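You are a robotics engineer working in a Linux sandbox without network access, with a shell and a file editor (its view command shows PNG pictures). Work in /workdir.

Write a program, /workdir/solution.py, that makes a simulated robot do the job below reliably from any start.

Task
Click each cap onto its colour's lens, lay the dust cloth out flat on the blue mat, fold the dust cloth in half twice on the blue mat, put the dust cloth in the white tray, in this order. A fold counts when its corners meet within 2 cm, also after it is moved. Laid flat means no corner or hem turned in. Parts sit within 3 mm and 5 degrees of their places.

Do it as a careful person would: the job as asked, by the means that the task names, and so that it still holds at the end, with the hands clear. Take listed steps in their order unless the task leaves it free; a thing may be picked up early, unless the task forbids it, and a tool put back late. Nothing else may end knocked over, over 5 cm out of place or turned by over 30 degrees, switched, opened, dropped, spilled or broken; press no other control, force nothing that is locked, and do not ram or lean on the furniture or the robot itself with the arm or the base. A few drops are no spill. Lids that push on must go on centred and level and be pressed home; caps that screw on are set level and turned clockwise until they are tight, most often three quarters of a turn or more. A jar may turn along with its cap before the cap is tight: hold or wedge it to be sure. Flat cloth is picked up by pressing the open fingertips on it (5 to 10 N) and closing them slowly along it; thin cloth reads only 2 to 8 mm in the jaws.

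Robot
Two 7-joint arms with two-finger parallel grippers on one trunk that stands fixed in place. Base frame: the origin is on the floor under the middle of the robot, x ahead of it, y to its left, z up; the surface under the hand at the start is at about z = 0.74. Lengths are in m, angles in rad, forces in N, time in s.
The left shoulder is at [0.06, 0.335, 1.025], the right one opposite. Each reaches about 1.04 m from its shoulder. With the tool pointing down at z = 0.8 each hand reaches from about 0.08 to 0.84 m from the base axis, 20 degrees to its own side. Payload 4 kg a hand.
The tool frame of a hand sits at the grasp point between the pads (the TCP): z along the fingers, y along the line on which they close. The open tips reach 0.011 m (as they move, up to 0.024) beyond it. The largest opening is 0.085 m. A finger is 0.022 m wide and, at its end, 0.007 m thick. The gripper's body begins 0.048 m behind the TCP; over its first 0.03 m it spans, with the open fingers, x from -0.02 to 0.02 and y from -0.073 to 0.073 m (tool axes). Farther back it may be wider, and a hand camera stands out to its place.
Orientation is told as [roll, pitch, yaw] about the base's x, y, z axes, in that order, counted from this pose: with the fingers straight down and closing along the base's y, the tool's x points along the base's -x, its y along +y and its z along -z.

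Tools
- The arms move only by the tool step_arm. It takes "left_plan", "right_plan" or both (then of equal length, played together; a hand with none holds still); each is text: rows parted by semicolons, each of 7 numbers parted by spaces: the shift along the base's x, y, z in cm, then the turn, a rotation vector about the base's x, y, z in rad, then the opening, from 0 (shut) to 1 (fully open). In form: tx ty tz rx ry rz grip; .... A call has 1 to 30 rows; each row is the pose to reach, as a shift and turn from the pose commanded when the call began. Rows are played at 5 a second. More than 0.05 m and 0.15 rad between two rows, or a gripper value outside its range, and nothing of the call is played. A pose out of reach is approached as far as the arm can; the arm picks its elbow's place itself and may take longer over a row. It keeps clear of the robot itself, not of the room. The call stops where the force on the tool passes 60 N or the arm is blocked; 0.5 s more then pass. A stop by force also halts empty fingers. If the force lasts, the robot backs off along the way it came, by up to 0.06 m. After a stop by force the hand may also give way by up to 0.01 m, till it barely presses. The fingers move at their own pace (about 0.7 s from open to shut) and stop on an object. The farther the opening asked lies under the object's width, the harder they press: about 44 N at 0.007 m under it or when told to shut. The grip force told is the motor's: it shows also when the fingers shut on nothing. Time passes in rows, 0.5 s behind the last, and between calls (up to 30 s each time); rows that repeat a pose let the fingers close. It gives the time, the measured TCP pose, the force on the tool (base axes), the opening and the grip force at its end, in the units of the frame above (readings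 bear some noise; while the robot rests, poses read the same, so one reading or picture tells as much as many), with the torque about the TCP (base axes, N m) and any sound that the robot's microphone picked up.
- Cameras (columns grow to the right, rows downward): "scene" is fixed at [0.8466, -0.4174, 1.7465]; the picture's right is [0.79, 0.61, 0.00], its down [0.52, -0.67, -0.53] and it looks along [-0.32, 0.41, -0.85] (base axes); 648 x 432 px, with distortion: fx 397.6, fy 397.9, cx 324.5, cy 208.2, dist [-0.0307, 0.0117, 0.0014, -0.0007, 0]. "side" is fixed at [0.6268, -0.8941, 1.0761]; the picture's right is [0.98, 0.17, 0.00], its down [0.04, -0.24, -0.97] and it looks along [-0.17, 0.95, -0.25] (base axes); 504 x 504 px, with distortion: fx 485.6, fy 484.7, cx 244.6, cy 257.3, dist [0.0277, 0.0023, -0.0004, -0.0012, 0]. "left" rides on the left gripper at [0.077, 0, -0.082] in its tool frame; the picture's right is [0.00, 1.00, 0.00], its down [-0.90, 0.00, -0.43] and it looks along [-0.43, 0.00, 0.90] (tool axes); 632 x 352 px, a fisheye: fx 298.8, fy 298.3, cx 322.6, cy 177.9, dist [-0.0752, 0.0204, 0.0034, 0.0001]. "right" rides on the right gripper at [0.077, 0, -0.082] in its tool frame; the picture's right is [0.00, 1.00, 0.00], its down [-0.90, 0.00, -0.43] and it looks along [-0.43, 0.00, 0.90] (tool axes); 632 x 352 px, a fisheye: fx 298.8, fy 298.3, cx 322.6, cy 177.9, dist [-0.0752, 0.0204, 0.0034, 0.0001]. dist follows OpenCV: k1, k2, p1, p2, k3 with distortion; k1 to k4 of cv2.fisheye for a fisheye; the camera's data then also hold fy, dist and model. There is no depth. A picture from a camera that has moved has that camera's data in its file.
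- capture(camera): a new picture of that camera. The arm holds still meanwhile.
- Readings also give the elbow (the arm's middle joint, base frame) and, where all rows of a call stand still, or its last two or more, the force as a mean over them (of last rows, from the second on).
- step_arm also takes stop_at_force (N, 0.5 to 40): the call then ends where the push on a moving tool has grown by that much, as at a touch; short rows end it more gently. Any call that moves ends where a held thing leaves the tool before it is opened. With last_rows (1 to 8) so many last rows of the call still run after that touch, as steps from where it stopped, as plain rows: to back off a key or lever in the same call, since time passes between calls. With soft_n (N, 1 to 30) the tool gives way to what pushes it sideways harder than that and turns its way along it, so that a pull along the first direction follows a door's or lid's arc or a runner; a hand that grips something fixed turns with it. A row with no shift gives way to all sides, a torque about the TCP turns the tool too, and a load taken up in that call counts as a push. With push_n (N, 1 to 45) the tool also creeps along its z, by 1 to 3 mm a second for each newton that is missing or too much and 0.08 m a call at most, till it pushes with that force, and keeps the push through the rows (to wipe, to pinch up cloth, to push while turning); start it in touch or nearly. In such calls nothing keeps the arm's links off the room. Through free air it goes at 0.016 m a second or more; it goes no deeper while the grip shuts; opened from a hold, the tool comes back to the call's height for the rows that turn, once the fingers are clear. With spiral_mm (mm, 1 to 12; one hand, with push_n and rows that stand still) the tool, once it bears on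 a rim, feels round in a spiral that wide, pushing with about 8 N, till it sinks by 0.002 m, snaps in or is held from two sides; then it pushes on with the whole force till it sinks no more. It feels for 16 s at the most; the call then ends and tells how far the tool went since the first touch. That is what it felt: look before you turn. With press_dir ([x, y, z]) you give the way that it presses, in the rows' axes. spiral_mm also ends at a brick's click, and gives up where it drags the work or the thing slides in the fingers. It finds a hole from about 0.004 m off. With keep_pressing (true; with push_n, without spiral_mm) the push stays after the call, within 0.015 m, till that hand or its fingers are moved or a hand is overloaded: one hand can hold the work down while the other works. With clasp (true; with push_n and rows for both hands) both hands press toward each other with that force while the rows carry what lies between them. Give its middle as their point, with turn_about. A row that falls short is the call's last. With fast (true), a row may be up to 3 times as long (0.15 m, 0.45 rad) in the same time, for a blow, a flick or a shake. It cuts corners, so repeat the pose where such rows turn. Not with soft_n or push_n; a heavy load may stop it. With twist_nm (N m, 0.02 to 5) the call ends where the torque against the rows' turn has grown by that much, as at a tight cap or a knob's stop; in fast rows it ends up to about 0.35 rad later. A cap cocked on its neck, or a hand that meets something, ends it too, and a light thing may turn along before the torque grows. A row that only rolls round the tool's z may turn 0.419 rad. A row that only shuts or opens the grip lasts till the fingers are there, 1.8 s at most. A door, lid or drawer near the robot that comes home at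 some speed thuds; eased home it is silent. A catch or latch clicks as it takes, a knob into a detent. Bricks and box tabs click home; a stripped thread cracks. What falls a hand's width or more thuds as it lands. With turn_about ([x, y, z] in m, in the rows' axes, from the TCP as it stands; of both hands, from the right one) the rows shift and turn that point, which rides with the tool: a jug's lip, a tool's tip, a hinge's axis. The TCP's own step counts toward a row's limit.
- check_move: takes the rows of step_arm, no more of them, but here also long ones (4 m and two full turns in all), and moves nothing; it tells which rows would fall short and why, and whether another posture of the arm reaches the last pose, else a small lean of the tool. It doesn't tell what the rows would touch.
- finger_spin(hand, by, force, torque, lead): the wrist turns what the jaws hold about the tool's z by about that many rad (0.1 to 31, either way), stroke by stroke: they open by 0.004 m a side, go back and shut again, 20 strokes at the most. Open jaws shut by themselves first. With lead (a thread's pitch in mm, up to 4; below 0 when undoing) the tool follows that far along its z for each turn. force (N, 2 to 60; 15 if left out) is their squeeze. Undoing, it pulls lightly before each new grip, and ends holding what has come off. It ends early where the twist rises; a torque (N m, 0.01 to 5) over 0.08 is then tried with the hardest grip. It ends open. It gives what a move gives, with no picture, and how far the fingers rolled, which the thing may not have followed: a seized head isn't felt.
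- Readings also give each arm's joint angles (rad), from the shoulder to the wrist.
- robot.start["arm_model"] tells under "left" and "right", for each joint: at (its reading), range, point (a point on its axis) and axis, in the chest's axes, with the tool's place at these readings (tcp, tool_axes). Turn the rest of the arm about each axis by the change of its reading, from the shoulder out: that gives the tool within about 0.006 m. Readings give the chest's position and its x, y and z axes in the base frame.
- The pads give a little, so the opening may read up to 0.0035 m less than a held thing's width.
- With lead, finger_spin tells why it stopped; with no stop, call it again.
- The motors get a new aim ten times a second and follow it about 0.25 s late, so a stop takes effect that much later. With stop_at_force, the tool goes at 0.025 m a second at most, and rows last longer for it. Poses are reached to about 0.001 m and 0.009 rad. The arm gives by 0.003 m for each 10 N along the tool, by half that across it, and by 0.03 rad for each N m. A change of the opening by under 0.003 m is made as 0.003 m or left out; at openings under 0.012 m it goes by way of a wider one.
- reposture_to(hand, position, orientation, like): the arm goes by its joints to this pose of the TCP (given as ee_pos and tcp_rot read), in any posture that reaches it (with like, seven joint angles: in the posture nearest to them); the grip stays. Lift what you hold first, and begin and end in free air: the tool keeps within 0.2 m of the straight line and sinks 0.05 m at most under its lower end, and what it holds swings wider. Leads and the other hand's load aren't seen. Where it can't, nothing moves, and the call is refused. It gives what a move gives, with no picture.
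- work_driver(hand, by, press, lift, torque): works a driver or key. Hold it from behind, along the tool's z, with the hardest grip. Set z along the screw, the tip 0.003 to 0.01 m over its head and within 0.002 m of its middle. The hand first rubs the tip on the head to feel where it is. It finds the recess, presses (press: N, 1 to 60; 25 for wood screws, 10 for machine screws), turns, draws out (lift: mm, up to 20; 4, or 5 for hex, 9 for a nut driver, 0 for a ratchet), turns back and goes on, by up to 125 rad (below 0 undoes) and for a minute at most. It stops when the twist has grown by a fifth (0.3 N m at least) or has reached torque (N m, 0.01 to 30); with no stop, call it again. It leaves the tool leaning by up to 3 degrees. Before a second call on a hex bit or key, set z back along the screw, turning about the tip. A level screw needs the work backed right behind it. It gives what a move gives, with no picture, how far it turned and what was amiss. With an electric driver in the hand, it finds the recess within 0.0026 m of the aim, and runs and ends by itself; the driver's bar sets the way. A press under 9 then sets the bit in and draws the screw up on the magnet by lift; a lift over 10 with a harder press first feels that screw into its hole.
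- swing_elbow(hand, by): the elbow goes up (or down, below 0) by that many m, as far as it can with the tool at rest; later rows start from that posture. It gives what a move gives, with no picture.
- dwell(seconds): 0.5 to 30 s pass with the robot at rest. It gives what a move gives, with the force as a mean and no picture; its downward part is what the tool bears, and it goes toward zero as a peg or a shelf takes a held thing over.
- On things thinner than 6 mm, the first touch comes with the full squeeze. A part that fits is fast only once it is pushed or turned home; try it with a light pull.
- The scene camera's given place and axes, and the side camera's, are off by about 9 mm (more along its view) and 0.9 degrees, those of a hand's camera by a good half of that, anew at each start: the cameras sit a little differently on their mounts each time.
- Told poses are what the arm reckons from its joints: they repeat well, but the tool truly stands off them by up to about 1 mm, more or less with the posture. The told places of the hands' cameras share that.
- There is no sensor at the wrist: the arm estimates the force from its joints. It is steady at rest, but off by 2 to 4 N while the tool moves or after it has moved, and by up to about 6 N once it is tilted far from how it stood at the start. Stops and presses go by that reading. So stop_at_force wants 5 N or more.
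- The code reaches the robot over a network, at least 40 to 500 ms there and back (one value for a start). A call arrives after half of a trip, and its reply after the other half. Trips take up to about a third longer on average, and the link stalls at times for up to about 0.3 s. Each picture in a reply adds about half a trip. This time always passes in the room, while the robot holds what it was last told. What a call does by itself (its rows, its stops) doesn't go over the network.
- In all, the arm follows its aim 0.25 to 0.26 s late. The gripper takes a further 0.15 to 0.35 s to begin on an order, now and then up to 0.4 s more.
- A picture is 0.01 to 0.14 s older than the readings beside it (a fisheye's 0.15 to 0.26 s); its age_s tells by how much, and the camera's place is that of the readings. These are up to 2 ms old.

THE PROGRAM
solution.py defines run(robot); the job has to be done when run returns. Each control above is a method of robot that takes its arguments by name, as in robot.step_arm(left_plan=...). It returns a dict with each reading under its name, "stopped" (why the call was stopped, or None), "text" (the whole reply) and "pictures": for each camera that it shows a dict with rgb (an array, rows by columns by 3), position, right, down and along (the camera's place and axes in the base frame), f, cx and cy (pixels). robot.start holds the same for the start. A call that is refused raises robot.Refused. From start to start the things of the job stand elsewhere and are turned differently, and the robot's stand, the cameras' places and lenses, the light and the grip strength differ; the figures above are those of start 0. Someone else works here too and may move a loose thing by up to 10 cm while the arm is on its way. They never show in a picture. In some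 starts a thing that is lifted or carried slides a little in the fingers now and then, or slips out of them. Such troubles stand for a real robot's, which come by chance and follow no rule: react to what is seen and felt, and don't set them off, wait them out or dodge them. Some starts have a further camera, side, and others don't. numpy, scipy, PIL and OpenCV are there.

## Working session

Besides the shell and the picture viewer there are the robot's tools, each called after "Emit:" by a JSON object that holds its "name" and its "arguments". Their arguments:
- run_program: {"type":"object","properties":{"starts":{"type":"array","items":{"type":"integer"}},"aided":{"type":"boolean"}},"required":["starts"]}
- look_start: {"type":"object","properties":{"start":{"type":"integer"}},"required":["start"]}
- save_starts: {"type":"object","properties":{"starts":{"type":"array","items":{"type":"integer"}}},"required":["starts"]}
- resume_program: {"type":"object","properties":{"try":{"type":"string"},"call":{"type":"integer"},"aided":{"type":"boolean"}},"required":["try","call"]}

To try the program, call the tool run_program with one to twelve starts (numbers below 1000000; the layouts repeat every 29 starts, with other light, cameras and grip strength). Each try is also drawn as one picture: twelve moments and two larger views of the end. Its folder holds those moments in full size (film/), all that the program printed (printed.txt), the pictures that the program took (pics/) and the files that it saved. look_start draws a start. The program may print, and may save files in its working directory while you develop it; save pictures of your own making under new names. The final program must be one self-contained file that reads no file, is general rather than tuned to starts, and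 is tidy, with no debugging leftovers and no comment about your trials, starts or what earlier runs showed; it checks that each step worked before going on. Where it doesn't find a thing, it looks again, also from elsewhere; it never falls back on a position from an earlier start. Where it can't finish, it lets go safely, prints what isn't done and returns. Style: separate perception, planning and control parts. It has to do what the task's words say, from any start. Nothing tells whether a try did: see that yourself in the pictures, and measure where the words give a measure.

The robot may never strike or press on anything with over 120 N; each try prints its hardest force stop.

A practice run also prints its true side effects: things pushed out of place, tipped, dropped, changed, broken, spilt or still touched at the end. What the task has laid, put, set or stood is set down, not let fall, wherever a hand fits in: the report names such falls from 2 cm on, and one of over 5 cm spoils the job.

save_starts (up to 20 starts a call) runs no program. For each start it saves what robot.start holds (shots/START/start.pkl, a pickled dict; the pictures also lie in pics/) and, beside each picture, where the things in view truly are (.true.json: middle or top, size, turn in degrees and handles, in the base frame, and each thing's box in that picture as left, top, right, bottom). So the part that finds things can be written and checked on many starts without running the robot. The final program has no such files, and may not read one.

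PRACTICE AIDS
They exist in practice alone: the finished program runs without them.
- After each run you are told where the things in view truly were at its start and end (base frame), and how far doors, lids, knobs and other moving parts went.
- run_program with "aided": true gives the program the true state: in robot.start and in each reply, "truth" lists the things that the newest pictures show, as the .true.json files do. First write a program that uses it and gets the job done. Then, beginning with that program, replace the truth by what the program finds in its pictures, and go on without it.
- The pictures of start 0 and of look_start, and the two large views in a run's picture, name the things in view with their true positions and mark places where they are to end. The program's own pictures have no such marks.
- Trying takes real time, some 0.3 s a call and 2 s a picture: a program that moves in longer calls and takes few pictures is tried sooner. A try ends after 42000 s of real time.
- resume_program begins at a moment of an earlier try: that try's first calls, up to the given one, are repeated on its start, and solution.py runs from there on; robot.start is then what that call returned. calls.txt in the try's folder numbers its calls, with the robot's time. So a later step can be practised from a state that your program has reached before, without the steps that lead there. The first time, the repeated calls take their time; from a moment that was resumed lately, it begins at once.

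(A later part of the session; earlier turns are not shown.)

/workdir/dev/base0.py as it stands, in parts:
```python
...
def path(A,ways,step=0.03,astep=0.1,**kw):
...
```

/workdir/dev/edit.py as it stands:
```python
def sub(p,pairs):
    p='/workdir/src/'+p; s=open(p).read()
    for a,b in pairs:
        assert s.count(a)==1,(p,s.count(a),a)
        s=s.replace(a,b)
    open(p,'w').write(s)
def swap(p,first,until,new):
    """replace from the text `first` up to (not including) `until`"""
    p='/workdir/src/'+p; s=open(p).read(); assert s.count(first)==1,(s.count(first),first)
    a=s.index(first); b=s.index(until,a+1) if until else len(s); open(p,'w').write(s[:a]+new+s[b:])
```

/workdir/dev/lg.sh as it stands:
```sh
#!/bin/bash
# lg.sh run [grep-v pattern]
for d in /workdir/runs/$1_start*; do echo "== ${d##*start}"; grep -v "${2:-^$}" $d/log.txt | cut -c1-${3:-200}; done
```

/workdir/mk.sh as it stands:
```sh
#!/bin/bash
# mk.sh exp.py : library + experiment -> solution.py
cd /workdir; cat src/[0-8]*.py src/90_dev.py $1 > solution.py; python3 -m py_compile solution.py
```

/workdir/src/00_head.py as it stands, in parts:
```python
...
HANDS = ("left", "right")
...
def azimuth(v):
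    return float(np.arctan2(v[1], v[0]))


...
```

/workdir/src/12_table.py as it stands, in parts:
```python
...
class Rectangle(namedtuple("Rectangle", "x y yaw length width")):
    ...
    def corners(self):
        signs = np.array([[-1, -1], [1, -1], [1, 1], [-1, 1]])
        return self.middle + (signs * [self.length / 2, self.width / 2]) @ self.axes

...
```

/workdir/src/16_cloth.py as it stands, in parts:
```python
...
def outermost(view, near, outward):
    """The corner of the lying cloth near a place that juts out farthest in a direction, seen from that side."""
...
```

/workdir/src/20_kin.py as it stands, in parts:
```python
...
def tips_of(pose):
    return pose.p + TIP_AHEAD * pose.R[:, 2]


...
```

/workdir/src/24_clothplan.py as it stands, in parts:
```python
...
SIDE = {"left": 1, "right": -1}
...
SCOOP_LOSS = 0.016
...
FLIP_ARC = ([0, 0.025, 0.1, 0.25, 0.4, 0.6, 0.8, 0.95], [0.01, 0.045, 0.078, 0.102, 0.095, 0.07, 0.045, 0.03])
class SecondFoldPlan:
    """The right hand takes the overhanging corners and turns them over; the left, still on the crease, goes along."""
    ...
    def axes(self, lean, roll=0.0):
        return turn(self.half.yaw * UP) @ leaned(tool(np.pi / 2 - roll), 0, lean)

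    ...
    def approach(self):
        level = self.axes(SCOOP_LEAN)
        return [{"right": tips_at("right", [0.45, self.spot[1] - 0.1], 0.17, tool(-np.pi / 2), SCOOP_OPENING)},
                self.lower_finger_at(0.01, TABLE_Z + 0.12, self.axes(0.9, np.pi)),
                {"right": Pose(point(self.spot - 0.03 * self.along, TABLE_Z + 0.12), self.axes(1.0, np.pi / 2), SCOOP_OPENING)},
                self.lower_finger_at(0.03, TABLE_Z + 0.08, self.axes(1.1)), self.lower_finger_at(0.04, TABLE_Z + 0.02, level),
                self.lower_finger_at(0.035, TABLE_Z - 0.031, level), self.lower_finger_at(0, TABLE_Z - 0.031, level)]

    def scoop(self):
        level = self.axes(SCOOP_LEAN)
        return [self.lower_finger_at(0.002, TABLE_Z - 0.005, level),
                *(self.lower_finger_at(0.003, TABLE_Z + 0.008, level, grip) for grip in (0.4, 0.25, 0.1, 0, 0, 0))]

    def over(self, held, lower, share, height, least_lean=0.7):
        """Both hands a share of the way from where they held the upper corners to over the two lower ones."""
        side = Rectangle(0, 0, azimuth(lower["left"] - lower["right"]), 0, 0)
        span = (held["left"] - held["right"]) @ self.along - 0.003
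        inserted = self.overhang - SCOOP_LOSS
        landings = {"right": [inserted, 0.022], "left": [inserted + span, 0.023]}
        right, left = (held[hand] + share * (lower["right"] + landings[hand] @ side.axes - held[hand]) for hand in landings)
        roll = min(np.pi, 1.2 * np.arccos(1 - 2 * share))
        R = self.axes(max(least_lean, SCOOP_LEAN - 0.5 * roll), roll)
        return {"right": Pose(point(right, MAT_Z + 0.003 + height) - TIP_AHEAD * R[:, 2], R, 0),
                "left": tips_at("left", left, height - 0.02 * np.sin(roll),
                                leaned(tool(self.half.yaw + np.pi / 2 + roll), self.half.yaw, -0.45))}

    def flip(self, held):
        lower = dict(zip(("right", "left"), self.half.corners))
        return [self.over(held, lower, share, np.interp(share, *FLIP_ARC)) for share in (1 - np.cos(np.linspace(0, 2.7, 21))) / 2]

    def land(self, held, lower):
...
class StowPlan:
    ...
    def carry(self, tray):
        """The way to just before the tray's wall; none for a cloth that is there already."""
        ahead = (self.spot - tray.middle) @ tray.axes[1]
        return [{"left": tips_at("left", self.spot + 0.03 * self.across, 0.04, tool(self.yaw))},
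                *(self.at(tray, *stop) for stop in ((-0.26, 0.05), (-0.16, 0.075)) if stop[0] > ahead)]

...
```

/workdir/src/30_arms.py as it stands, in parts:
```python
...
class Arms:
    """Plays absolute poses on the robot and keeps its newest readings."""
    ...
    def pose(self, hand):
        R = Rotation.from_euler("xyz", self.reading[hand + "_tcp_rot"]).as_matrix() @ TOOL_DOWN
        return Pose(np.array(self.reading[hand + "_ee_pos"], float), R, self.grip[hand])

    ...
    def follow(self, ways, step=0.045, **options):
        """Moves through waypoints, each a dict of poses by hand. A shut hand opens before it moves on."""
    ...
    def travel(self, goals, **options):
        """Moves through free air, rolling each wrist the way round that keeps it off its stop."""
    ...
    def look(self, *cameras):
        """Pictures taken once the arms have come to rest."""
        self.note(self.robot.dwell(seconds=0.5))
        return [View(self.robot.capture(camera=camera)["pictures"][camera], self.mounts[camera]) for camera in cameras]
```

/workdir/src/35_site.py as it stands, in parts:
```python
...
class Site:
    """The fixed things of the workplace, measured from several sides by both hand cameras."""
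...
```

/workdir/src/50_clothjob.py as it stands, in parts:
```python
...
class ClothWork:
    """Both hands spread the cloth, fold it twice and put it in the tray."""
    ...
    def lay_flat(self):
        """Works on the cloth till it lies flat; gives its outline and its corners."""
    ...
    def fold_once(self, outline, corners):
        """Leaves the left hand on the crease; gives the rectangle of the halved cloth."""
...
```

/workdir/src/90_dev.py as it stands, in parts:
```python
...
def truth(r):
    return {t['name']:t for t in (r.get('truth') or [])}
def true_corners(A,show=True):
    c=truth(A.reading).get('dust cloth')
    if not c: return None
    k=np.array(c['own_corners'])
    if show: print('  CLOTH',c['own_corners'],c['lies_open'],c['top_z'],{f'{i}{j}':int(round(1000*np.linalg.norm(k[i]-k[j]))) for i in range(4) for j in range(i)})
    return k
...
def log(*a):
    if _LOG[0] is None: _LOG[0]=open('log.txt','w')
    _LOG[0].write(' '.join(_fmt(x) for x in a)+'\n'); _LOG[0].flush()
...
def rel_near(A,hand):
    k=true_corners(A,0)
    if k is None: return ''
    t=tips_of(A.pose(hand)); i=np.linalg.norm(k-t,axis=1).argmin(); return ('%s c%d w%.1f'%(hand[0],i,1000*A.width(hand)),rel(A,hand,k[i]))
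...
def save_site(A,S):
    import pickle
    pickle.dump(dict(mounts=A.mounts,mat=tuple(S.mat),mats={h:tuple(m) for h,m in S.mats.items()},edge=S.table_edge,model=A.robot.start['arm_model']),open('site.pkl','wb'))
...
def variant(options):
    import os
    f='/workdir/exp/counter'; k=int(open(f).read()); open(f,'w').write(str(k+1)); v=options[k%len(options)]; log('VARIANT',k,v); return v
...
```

Emit:
{"name": "resume_program", "arguments": {"try": "086_start13", "call": 109, "aided": true}}

```text
start 13: the program ran to its end; ended at 219 s after 16 calls; force stops 0; side effects: none; picture: runs/088_start13/film.png
truly, at the start (base frame, m): purple lens cap middle [0.667, -0.4, 0.746], turned -1.0 degrees; red lens cap middle [0.607, -0.423, 0.746], turned -87.0 degrees; yellow lens cap middle [0.455, -0.392, 0.746], turned -18.0 degrees; green lens cap middle [0.742, -0.405, 0.746], turned -67.0 degrees; blue lens cap middle [0.541, -0.421, 0.746], turned 109.0 degrees; dust cloth middle [0.655, 0.016, 0.751], its own corners [[0.489, -0.154, 0.743], [0.65, -0.119, 0.743], [0.825, 0.176, 0.761], [0.682, 0.14, 0.743]], 39% lying open; blue mat top [0.675, -0.01, 0.742], turned -90.0 degrees; white tray top [0.646, 0.384, 0.744], turned -96.0 degrees; chamber cover middle [0.58, -0.57, 0.757], turned -90.0 degrees; scrap tray middle [0.72, -0.57, 0.751], turned -90.0 degrees
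truly, at the end (base frame, m): purple lens cap middle [0.667, -0.4, 0.746], turned -1.0 degrees; red lens cap middle [0.607, -0.423, 0.746], turned -87.0 degrees; yellow lens cap middle [0.455, -0.392, 0.746], turned -18.0 degrees; green lens cap middle [0.742, -0.405, 0.746], turned -67.0 degrees; blue lens cap middle [0.541, -0.421, 0.746], turned 109.0 degrees; dust cloth middle [0.541, -0.046, 0.747], its own corners [[0.502, -0.155, 0.744], [0.513, -0.158, 0.748], [0.515, -0.155, 0.746], [0.506, -0.152, 0.745]], 28% lying open; blue mat top [0.675, -0.01, 0.742], turned -90.0 degrees; white tray top [0.646, 0.384, 0.744], turned -96.0 degrees; chamber cover middle [0.58, -0.57, 0.757], turned -90.0 degrees; scrap tray middle [0.72, -0.57, 0.751], turned -90.0 degrees; white tray middle [0.646, 0.384, 0.755], turned -96.0 degrees
```

```bash
cd /workdir; cat runs/087_start11/log.txt; python3 - <<'E'
import glob,cv2,numpy as np
rows=[]
for r in ('087_start11','088_start13'):
    fs=sorted(glob.glob(f'runs/{r}/pics/*.png'))[-2:]
    rows.append(np.hstack([cv2.resize(cv2.imread(f)[0:330,100:540],(880,660)) for f in fs]))
cv2.imwrite('v/m.png',np.vstack(rows))
E
```

```text
site 174.6000 (086_start11)
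 CLOTH overview t176 [502 -133 743] [495 -133 751] 10:11 20:8 21:8 30:4 31:10 32:11 open 0.26 top 0.785
[554 -31 455 197 149]
```

View /workdir/v/m.png

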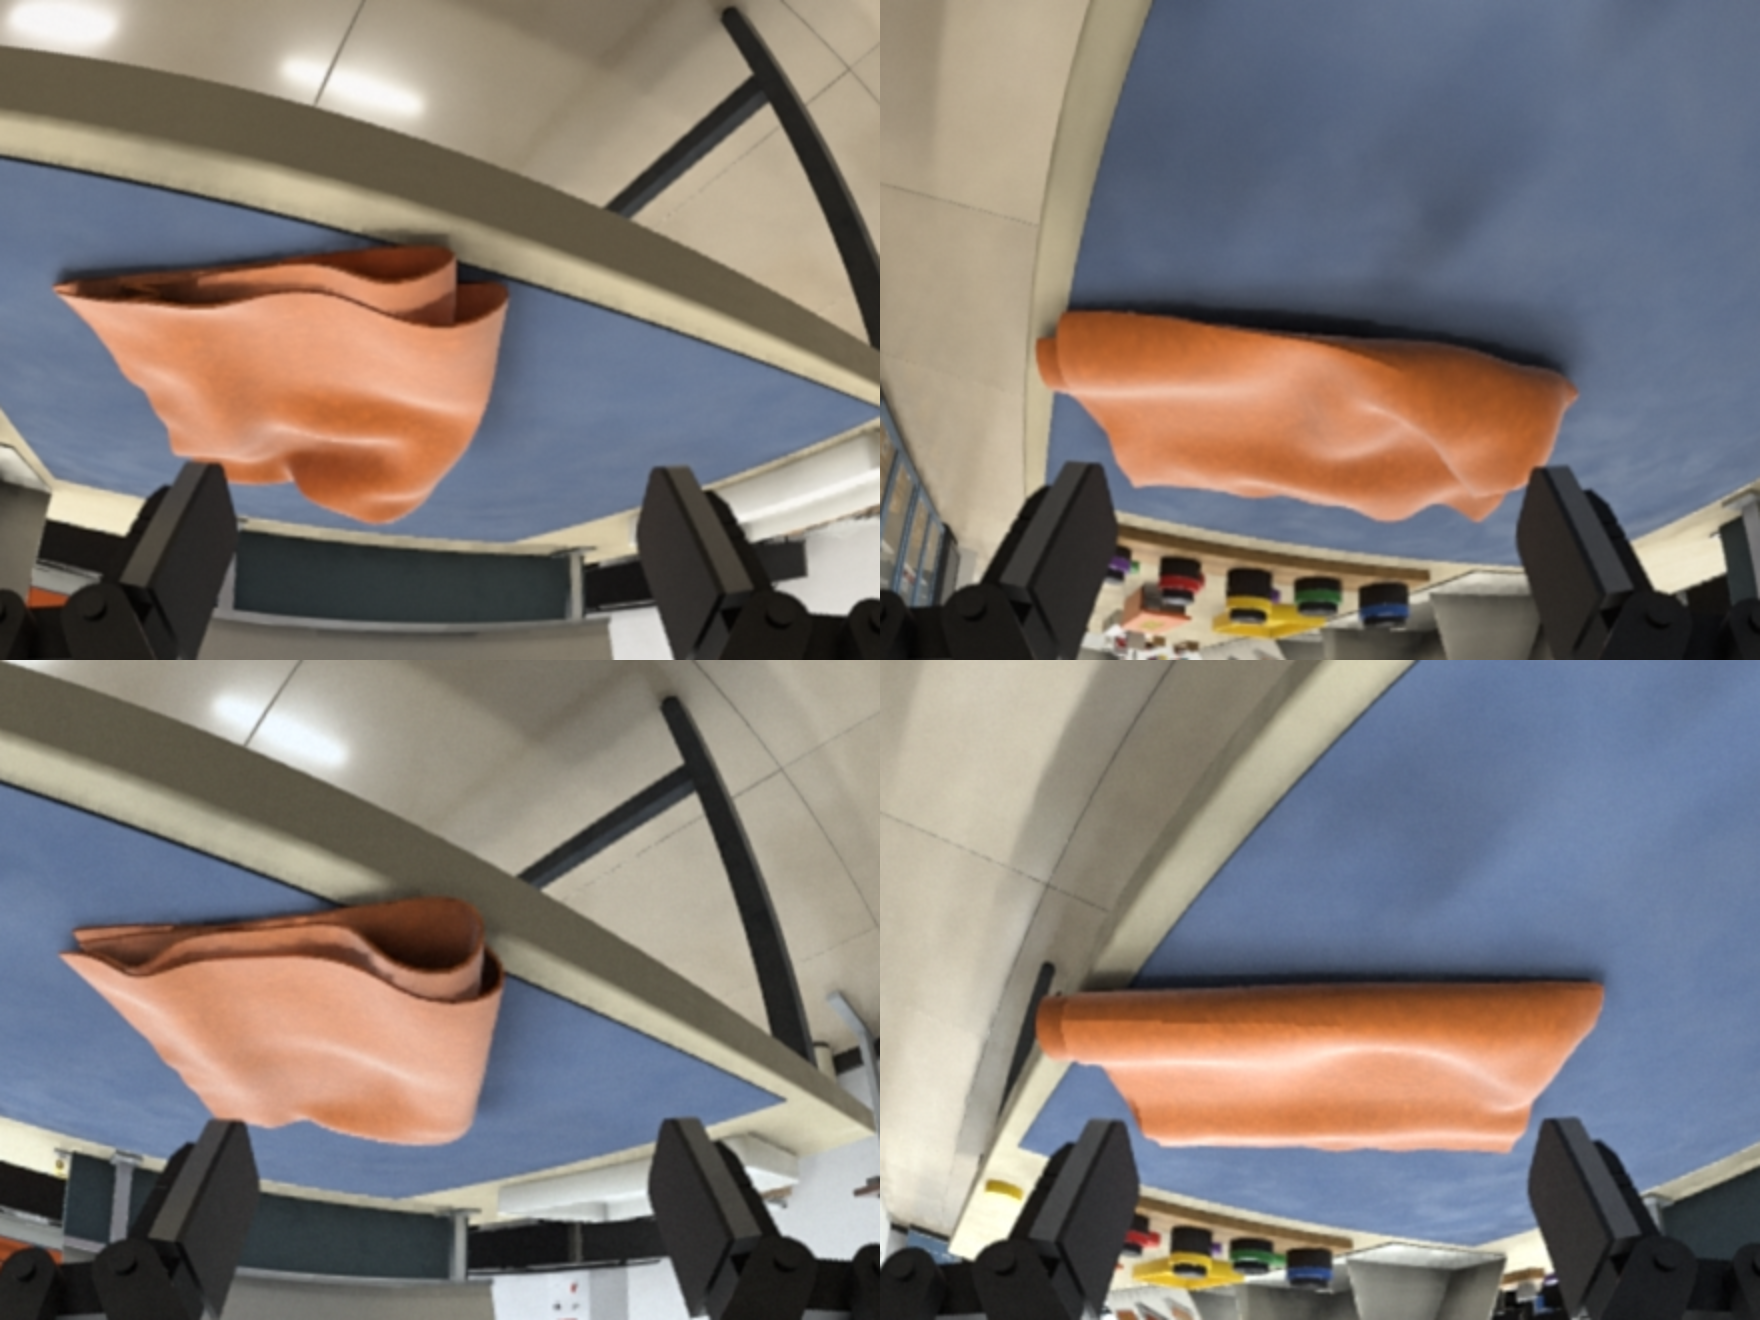

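```bash
cd /workdir; python3 - <<'E'
import sys; sys.path.insert(0,'dev')
from edit import *
sub('24_clothplan.py',[
("""    def over(self, held, lower, share, height, least_lean=0.7):""","""    def over(self, held, lower, share, height, least_lean=0.7, more=0.0):"""),
("""height - 0.02 * np.sin(roll),""","""height + (more - 0.02) * np.sin(roll),"""),
("""    def flip(self, held):
        lower = dict(zip(("right", "left"), self.half.corners))
        return [self.over(held, lower, share, np.interp(share, *FLIP_ARC)) for share in (1 - np.cos(np.linspace(0, 2.7, 21))) / 2]
""","""    def flip(self, held, more=0.0, scale=1.0):
        lower = dict(zip(("right", "left"), self.half.corners))
        return [self.over(held, lower, share, scale * np.interp(share, *FLIP_ARC), more=more)
                for share in (1 - np.cos(np.linspace(0, 2.7, 21))) / 2]
"""),
])
E
cat > exp/a4.py <<'E'
def run(robot):
    try:
        A=Arms(robot); S=Site(A); save_site(A,S); W=ClothWork(A,S)
        half=W.fold_once(*W.lay_flat())
        plan=SecondFoldPlan(half,S.table_edge)
        first,*others=plan.approach(); A.travel(first); A.follow(others); A.follow(plan.scoop(),step=0.006)
        log(" scoop overhang", plan.overhang, rel_near(A,"right"))
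        A.look()
        held={h:tips_of(A.pose(h))[:2] for h in HANDS}
        options=[(0,1),(0.012,1),(0.024,1),(0,1.12),(0.012,1.12),(0,1.25)]
        k0=variant([0,1,2,3,4,5])
        T=lambda: true_corners(A,0)[:,:2]
        i0=np.argsort(np.linalg.norm(T()-half.corners[0],axis=1))[:2]
        C=lambda: T()[i0].mean(0)
        for k in range(9):
            v=options[(k+k0)%6]; c=C()
            ways=plan.flip(held,*v); W.carry(ways,0.045)
            lower={h:outermost(view,corner,[SIDE[h],-1]@half.axes) for h,view,corner in zip(HANDS,A.look(*HANDS),half.corners[[1,0]])}
            side=Rectangle(0,0,azimuth(lower['left']-lower['right']),0,0); c1=C()
            goal={h:p+[-0.018,-0.015]@side.axes for h,p in lower.items()}
            way=plan.over(held,goal,1,0.016,0.6); A.follow([way],step=0.015); A.look('right','left')
            c2=C(); virt=tips_of(A.pose('right'))[:2]-[plan.overhang-SCOOP_LOSS,0.015]@side.axes
            g=(virt-c2)@side.axes.T
            log('FLIP',k,v,'start',(c-half.corners[0])@half.axes.T,'moved',(c1-c)@half.axes.T,'rot %.0f'%np.degrees(side.yaw-half.yaw),'err',(c1-lower['right'])@side.axes.T,'drag',(c2-c1)@side.axes.T,'gap',g,'diag %.0f'%(1000*g@[0.8,0.6]),'top %.3f'%truth(A.reading)['dust cloth']['top_z'],rel_near(A,'right'))
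            A.follow(ways[::-1]); A.look()
    except Exception as e:
        import traceback; log('CRASH',traceback.format_exc()[-600:])
E
./mk.sh exp/a4.py
```

```text
(no output)
```

Emit:
{"name": "run_program", "arguments": {"starts": [1,7,14,19], "aided": true}}

```text
start 1: the program ran to its end; ended at 418 s after 186 calls; force stops 0; side effects: lc cloth is still touched; picture: runs/089_start1/film.png
truly, at the start (base frame, m): purple lens cap middle [0.628, -0.434, 0.746], turned 169.0 degrees; red lens cap middle [0.605, -0.488, 0.746], turned 172.0 degrees; yellow lens cap middle [0.453, -0.407, 0.746], turned 108.0 degrees; green lens cap middle [0.717, -0.48, 0.746], turned 87.0 degrees; blue lens cap middle [0.522, -0.451, 0.746], turned 7.0 degrees; dust cloth middle [0.711, -0.026, 0.751], its own corners [[0.548, -0.199, 0.743], [0.708, -0.161, 0.743], [0.881, 0.137, 0.761], [0.736, 0.1, 0.743]], 39% lying open; blue mat top [0.675, -0.06, 0.742], turned -90.0 degrees; white tray top [0.643, 0.329, 0.744], turned -85.0 degrees; chamber cover middle [0.58, -0.62, 0.757], turned -90.0 degrees
truly, at the end (base frame, m): purple lens cap middle [0.628, -0.434, 0.746], turned 169.0 degrees; red lens cap middle [0.605, -0.488, 0.746], turned 172.0 degrees; yellow lens cap middle [0.453, -0.407, 0.746], turned 108.0 degrees; green lens cap middle [0.717, -0.48, 0.746], turned 87.0 degrees; blue lens cap middle [0.522, -0.451, 0.746], turned 7.0 degrees; dust cloth middle [0.511, 0.013, 0.746], its own corners [[0.444, -0.149, 0.745], [0.397, 0.098, 0.76], [0.395, 0.1, 0.761], [0.452, -0.15, 0.745]], 48% lying open; blue mat top [0.675, -0.06, 0.742], turned -90.0 degrees; white tray top [0.643, 0.329, 0.744], turned -85.0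 degrees; white tray middle [0.643, 0.329, 0.755], turned -85.0 degrees

start 7: the program ran to its end; ended at 287 s after 155 calls; force stops 0; side effects: lc cloth is still touched; picture: runs/089_start7/film.png
truly, at the start (base frame, m): purple lens cap middle [0.68, -0.535, 0.746], turned -69.0 degrees; red lens cap middle [0.608, -0.531, 0.746], turned 180.0 degrees; yellow lens cap middle [0.454, -0.494, 0.746], turned 151.0 degrees; green lens cap middle [0.766, -0.503, 0.746], turned -88.0 degrees; blue lens cap middle [0.524, -0.535, 0.746], turned -81.0 degrees; dust cloth middle [0.64, -0.094, 0.751], its own corners [[0.561, -0.318, 0.743], [0.692, -0.219, 0.743], [0.725, 0.125, 0.762], [0.61, 0.031, 0.743]], 39% lying open; blue mat top [0.675, -0.11, 0.742], turned -90.0 degrees; white tray top [0.675, 0.291, 0.744], turned -87.0 degrees; chamber cover middle [0.58, -0.67, 0.757], turned -90.0 degrees; scrap tray middle [0.72, -0.67, 0.751], turned -90.0 degrees
truly, at the end (base frame, m): purple lens cap middle [0.68, -0.535, 0.746], turned -69.0 degrees; red lens cap middle [0.608, -0.531, 0.746], turned 180.0 degrees; yellow lens cap middle [0.454, -0.494, 0.746], turned 151.0 degrees; green lens cap middle [0.766, -0.503, 0.746], turned -88.0 degrees; blue lens cap middle [0.524, -0.535, 0.746], turned -81.0 degrees; dust cloth middle [0.541, -0.113, 0.753], its own corners [[0.433, -0.178, 0.745], [0.498, -0.202, 0.793], [0.495, -0.199, 0.793], [0.438, -0.18, 0.746]], 27% lying open; blue mat top [0.675, -0.11, 0.742], turned -90.0 degrees; white tray top [0.675, 0.291, 0.744], turned -87.0 degrees; white tray middle [0.675, 0.291, 0.755], turned -87.0 degrees

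start 14: the program ran to its end; ended at 379 s after 186 calls; force stops 0; side effects: lc cloth is still touched; picture: runs/089_start14/film.png
truly, at the start (base frame, m): purple lens cap middle [0.658, -0.553, 0.746], turned -27.0 degrees; red lens cap middle [0.624, -0.489, 0.746], turned -94.0 degrees; yellow lens cap middle [0.485, -0.549, 0.746], turned 66.0 degrees; green lens cap middle [0.723, -0.531, 0.746], turned 39.0 degrees; blue lens cap middle [0.567, -0.509, 0.746], turned -86.0 degrees; dust cloth middle [0.622, -0.125, 0.751], its own corners [[0.536, -0.346, 0.743], [0.671, -0.251, 0.743], [0.716, 0.092, 0.761], [0.597, 0.001, 0.743]], 39% lying open; blue mat top [0.675, -0.11, 0.742], turned -90.0 degrees; white tray top [0.654, 0.273, 0.744], turned -86.0 degrees; chamber cover middle [0.58, -0.67, 0.757], turned -90.0 degrees; scrap tray middle [0.72, -0.67, 0.751], turned -90.0 degrees
truly, at the end (base frame, m): purple lens cap middle [0.658, -0.553, 0.746], turned -27.0 degrees; red lens cap middle [0.624, -0.489, 0.746], turned -94.0 degrees; yellow lens cap middle [0.485, -0.549, 0.746], turned 66.0 degrees; green lens cap middle [0.723, -0.531, 0.746], turned 39.0 degrees; blue lens cap middle [0.567, -0.509, 0.746], turned -86.0 degrees; dust cloth middle [0.511, -0.037, 0.745], its own corners [[0.454, -0.203, 0.744], [0.398, 0.055, 0.759], [0.396, 0.056, 0.761], [0.459, -0.204, 0.746]], 48% lying open; blue mat top [0.675, -0.11, 0.742], turned -90.0 degrees; white tray top [0.654, 0.273, 0.744], turned -86.0 degrees; white tray middle [0.654, 0.273, 0.755], turned -86.0 degrees

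start 19: the program ran to its end; ended at 409 s after 186 calls; force stops 0; side effects: lc cloth is still touched; picture: runs/089_start19/film.png
truly, at the start (base frame, m): purple lens cap middle [0.697, -0.362, 0.746], turned -93.0 degrees; red lens cap middle [0.475, -0.321, 0.746], turned 180.0 degrees; yellow lens cap middle [0.464, -0.442, 0.746], turned -165.0 degrees; green lens cap middle [0.627, -0.381, 0.746], turned 180.0 degrees; blue lens cap middle [0.546, -0.368, 0.746], turned -74.0 degrees; dust cloth middle [0.65, 0.018, 0.751], its own corners [[0.575, -0.207, 0.743], [0.704, -0.106, 0.743], [0.732, 0.238, 0.761], [0.619, 0.142, 0.743]], 38% lying open; blue mat top [0.675, 0.04, 0.742], turned -90.0 degrees; white tray top [0.661, 0.414, 0.744], turned -90.0 degrees; chamber cover middle [0.58, -0.52, 0.757], turned -90.0 degrees; scrap tray middle [0.72, -0.52, 0.751], turned -90.0 degrees; white tray middle [0.661, 0.414, 0.755], turned -90.0 degrees; microscope leaflet middle [0.901, -0.44, 0.873], turned 90.0 degrees
truly, at the end (base frame, m): purple lens cap middle [0.697, -0.362, 0.746], turned -93.0 degrees; red lens cap middle [0.475, -0.321, 0.746], turned 180.0 degrees; yellow lens cap middle [0.464, -0.442, 0.746], turned -165.0 degrees; green lens cap middle [0.627, -0.381, 0.746], turned 180.0 degrees; blue lens cap middle [0.546, -0.368, 0.746], turned -74.0 degrees; dust cloth middle [0.506, 0.06, 0.747], its own corners [[0.428, -0.096, 0.745], [0.397, 0.139, 0.758], [0.395, 0.141, 0.76], [0.436, -0.096, 0.746]], 46% lying open; blue mat top [0.675, 0.04, 0.742], turned -90.0 degrees; white tray top [0.661, 0.414, 0.744], turned -90.0 degrees; white tray middle [0.661, 0.414, 0.755], turned -90.0 degrees
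```

```bash
cd /workdir; dev/lg.sh 089 " corner\| pinch\|spread\|laid\|slide\|overview\|flat?\| off " 220
```

```text
== 1
 CLOTH half t142 [500 -176 744] [402 101 721] 21:4 30:2 open 0.52 top 0.770
half [530 -2.7 406 198 300] True ([-1.2 2.2] [-1.6 -1.0 -0.1 1.8 2.6] 491)
 scoop overhang 0.0373 (r c1 w2.9 [-13.6 0.3 -18.0])
VARIANT 13 1
FLIP 0 (0.0120 1) start [2.8 3.3] moved [-1.7 6.2] rot -2 err [-0.3 -0.8] drag [-15.5 -9.5] gap [-3.8 3.2] diag -1 top 0.778 (r c1 w2.9 [-14.4 0.2 -18.5])
FLIP 1 (0.0240 1) start [-9.6 20] moved [0.8 -3.1] rot -18 err [-0.2 -1.3] drag [-23 11.5] gap [6.6 -20] diag -7 top 0.777 (r c2 w2.9 [-9.8 -0.6 -19.2])
FLIP 2 (0 1.1200) start [-11.3 26] moved [0.4 -6.7] rot -2 err [0.6 -0.9] drag [-12.2 -3.8] gap [-5.8 -2.7] diag -6 top 0.777 (r c2 w2.9 [-10.6 -0.1 -19.4])
FLIP 3 (0.0120 1.1200) start [-16.7 26] moved [1.3 0.5] rot -5 err [1.3 -0.7] drag [-13.3 -1.8] gap [-5.4 -6.1] diag -8 top 0.777 (r c2 w2.9 [-10.0 -0.1 -19.5])
FLIP 4 (0 1.2500) start [-19.2 38] moved [0.9 -4.2] rot -10 err [1.8 -1.0] drag [-16.6 8.1] gap [-3.0 -15.2] diag -12 top 0.777 (r c2 w2.9 [-10.0 -0.4 -19.3])
FLIP 5 (0 1) start [-28 42] moved [0.5 -0.2] rot -23 err [-2.0 -0.8] drag [-27 14.1] gap [11.4 -23] diag -4 top 0.778 (r c2 w2.9 [-10.0 -0.8 -19.3])
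FLIP 6 (0.0120 1) start [-34 45] moved [2.0 4.6] rot -25 err [-12.7 -1.2] drag [-24 20] gap [20 -27] diag -0 top 0.779 (r c2 w2.9 [-10.4 -0.7 -19.3])
FLIP 7 (0.0240 1) start [-37 50] moved [2.8 5.3] rot -26 err [-21 -1.6] drag [-20 27] gap [24 -33] diag -0 top 0.780 (r c2 w2.9 [-10.5 -0.5 -18.5])
FLIP 8 (0 1.1200) start [-35 50] moved [1.8 0.3] rot -25 err [-15.0 -2.2] drag [-21 24] gap [19.5 -30] diag -3 top 0.780 (r c2 w2.9 [-10.1 -0.6 -18.6])
== 14
 CLOTH half t129 [498 -221 743] [399 56 733] 21:3 30:3 open 0.51 top 0.769
half [533 -49 380 197 299] True ([-1.8 0.8] [-1.3 -1.1 -0.0 2.8 4.1] 499)
 scoop overhang 0.0317 (r c1 w2.9 [-13.9 0.3 -17.9])
VARIANT 11 5
FLIP 0 (0 1.2500) start [2.6 1.5] moved [-7.7 11.7] rot -4 err [-0.4 0.5] drag [-12.5 -2.8] gap [-4.8 -5.9] diag -7 top 0.784 (r c3 w2.9 [-9.0 -16.8 4.6])
FLIP 1 (0 1) start [-21 31] moved [-0.6 -13.7] rot -3 err [-1.3 2.0] drag [-25 -9.2] gap [8.6 -0.6] diag 7 top 0.785 (r c2 w2.9 [-11.4 -0.7 -18.8])
FLIP 2 (0.0120 1) start [-24 32] moved [-0.2 -8.5] rot -8 err [-1.2 1.3] drag [-35 -6.7] gap [18.6 -2.8] diag 13 top 0.786 (r c2 w2.9 [-11.0 -0.8 -18.6])
FLIP 3 (0.0240 1) start [-26 34] moved [0.0 -5.4] rot -8 err [-1.4 1.5] drag [-35 -4.2] gap [18.9 -5.8] diag 12 top 0.786 (r c2 w2.9 [-10.9 0.1 -18.9])
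FLIP 4 (0 1.1200) start [-24 34] moved [2.3 -3.6] rot -10 err [-1.3 2.1] drag [-22 -2.5] gap [6.0 -7.5] diag 0 top 0.787 (r c2 w2.9 [-11.3 -0.2 -19.1])
FLIP 5 (0.0120 1.1200) start [-21 32] moved [1.5 -7.1] rot -10 err [-2.4 1.6] drag [-26 -4.8] gap [9.9 -4.7] diag 5 top 0.784 (r c2 w2.9 [-11.5 -0.0 -18.7])
FLIP 6 (0 1.2500) start [-24 36] moved [-0.6 -6.8] rot -10 err [-2.6 1.7] drag [-26 -2.9] gap [10.7 -6.6] diag 5 top 0.780 (r c2 w2.9 [-10.9 -0.2 -18.9])
FLIP 7 (0 1) start [-31 39] moved [0.7 -7.8] rot -11 err [-2.4 2.0] drag [-37 -5.3] gap [22 -5.0] diag 14 top 0.778 (r c2 w2.9 [-10.7 -0.6 -18.2])
FLIP 8 (0.0120 1) start [-33 35] moved [0.2 -2.2] rot -12 err [-2.3 2.0] drag [-40 -5.7] gap [24 -4.2] diag 17 top 0.778 (r c2 w2.9 [-11.3 -0.1 -18.7])
== 19
 CLOTH half t140 [500 -136 745] [400 144 726] 21:2 30:3 open 0.52 top 0.769
half [533 41 400 198 301] True ([-1.0 3.2] [-1.3 -1.1 0.0 1.9 2.2] 520)
 scoop overhang 0.0347 (r c1 w2.6 [-11.5 0.2 -20])
VARIANT 12 0
FLIP 0 (0 1) start [0.1 1.8] moved [-1.9 -1.9] rot 0 err [-2.5 -1.1] drag [-14.3 -24] gap [-0.4 17.1] diag 10 top 0.779 (r c1 w2.6 [-12.3 -0.4 -19.5])
FLIP 1 (0.0120 1) start [-14.1 19.8] moved [1.3 -3.3] rot -1 err [-1.9 0.5] drag [-14.5 -3.9] gap [-0.2 -3.6] diag -2 top 0.778 (r c2 w2.6 [-8.3 -0.8 -21])
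FLIP 2 (0.0240 1) start [-18.2 25] moved [1.0 -1.5] rot -1 err [-1.0 -0.7] drag [-18.7 -2.2] gap [1.9 -4.7] diag -1 top 0.777 (r c2 w2.6 [-8.1 -0.8 -20])
FLIP 3 (0 1.1200) start [-22 30] moved [1.2 -4.9] rot -3 err [0.1 -0.6] drag [-18.2 -1.8] gap [1.1 -5.8] diag -3 top 0.778 (r c2 w2.6 [-8.2 -0.8 -21])
FLIP 4 (0.0120 1.1200) start [-27 34] moved [2.6 2.2] rot -21 err [1.0 -1.2] drag [-23 10.8] gap [6.2 -19.7] diag -7 top 0.777 (r c2 w2.6 [-8.0 -1.2 -20])
FLIP 5 (0 1.2500) start [-31 48] moved [2.2 -2.6] rot -13 err [-7.0 -0.1] drag [-16.8 11.5] gap [6.8 -20] diag -7 top 0.778 (r c2 w2.6 [-7.9 -0.5 -21])
FLIP 6 (0 1) start [-41 53] moved [1.9 1.9] rot -25 err [-25 -4.0] drag [-20 26] gap [30 -31] diag 5 top 0.778 (r c2 w2.6 [-7.9 -0.7 -21])
FLIP 7 (0.0120 1) start [-43 54] moved [2.1 5.1] rot -26 err [-33 -3.9] drag [-19.2 32] gap [36 -38] diag 6 top 0.778 (r c2 w2.6 [-8.2 -0.5 -19.7])
FLIP 8 (0.0240 1) start [-43 56] moved [2.4 4.4] rot -16 err [-35 2.3] drag [-13.5 25] gap [31 -35] diag 4 top 0.780 (r c2 w2.6 [-8.2 -0.7 -21])
== 7
 CLOTH half t115 [499 -222 744] [400 55 730] 21:2 30:2 open 0.51 top 0.769
half [535 -51 385 197 299] True ([-1.8 1.0] [-1.5 -1.0 -0.0 2.6 3.6] 501)
 scoop overhang 0.0315 (r c1 w2.4 [-13.0 1.3 -18.3])
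VARIANT 10 4
FLIP 0 (0.0120 1.1200) start [0.6 3.8] moved [-0.9 11.1] rot -1 err [-0.0 -0.4] drag [-9.0 -4.1] gap [-8.9 -3.4] diag -9 top 0.781 (r c3 w2.7 [-12.0 -14.4 8.4])
FLIP 1 (0 1.2500) start [-5.4 26] moved [0.8 -2.0] rot -2 err [-0.2 -0.4] drag [-6.6 -3.4] gap [-10.6 -5.6] diag -12 top 0.779 (r c3 w2.7 [-9.5 -11.6 8.4])
FLIP 2 (0 1) start [-10.1 35] moved [0.8 -2.0] rot -5 err [-0.4 -0.4] drag [-15.1 3.6] gap [-1.8 -11.3] diag -8 top 0.780 (r c3 w2.7 [-3.2 -18.9 3.3])
FLIP 3 (0.0120 1) start [-23 43] moved [0.4 0.9] rot -16 err [-1.7 -0.0] drag [-13.7 3.4] gap [-1.2 -12.4] diag -8 top 0.780 (r c3 w2.7 [0.5 -18.6 4.8])
FLIP 4 (0.0240 1) start [-34 50] moved [1.1 2.8] rot -17 err [-18.5 0.6] drag [-9.1 5.3] gap [9.5 -13.6] diag -1 top 0.782 (r c2 w2.7 [-7.4 0.0 -18.2])
FLIP 5 (0 1.1200) start [-37 57] moved [0.3 -0.7] rot -19 err [-26 0.5] drag [-13.6 18.7] gap [22 -28] diag 1 top 0.783 (r c2 w2.7 [-7.3 0.5 -17.7])
CRASH Traceback (most recent call last):
  File "solution.py", line 1905, in run
    lower={h:outermost(view,corner,[SIDE[h],-1]@half.axes) for h,view,corner in zip(HANDS,A.look(*HANDS),half.corners[[1,0]])}
             ~~~~~~~~~^^^^^^^^^^^^^^^^^^^^^^^^^^^^^^^^^^^^
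  File "solution.py", line 510, in outermost
```

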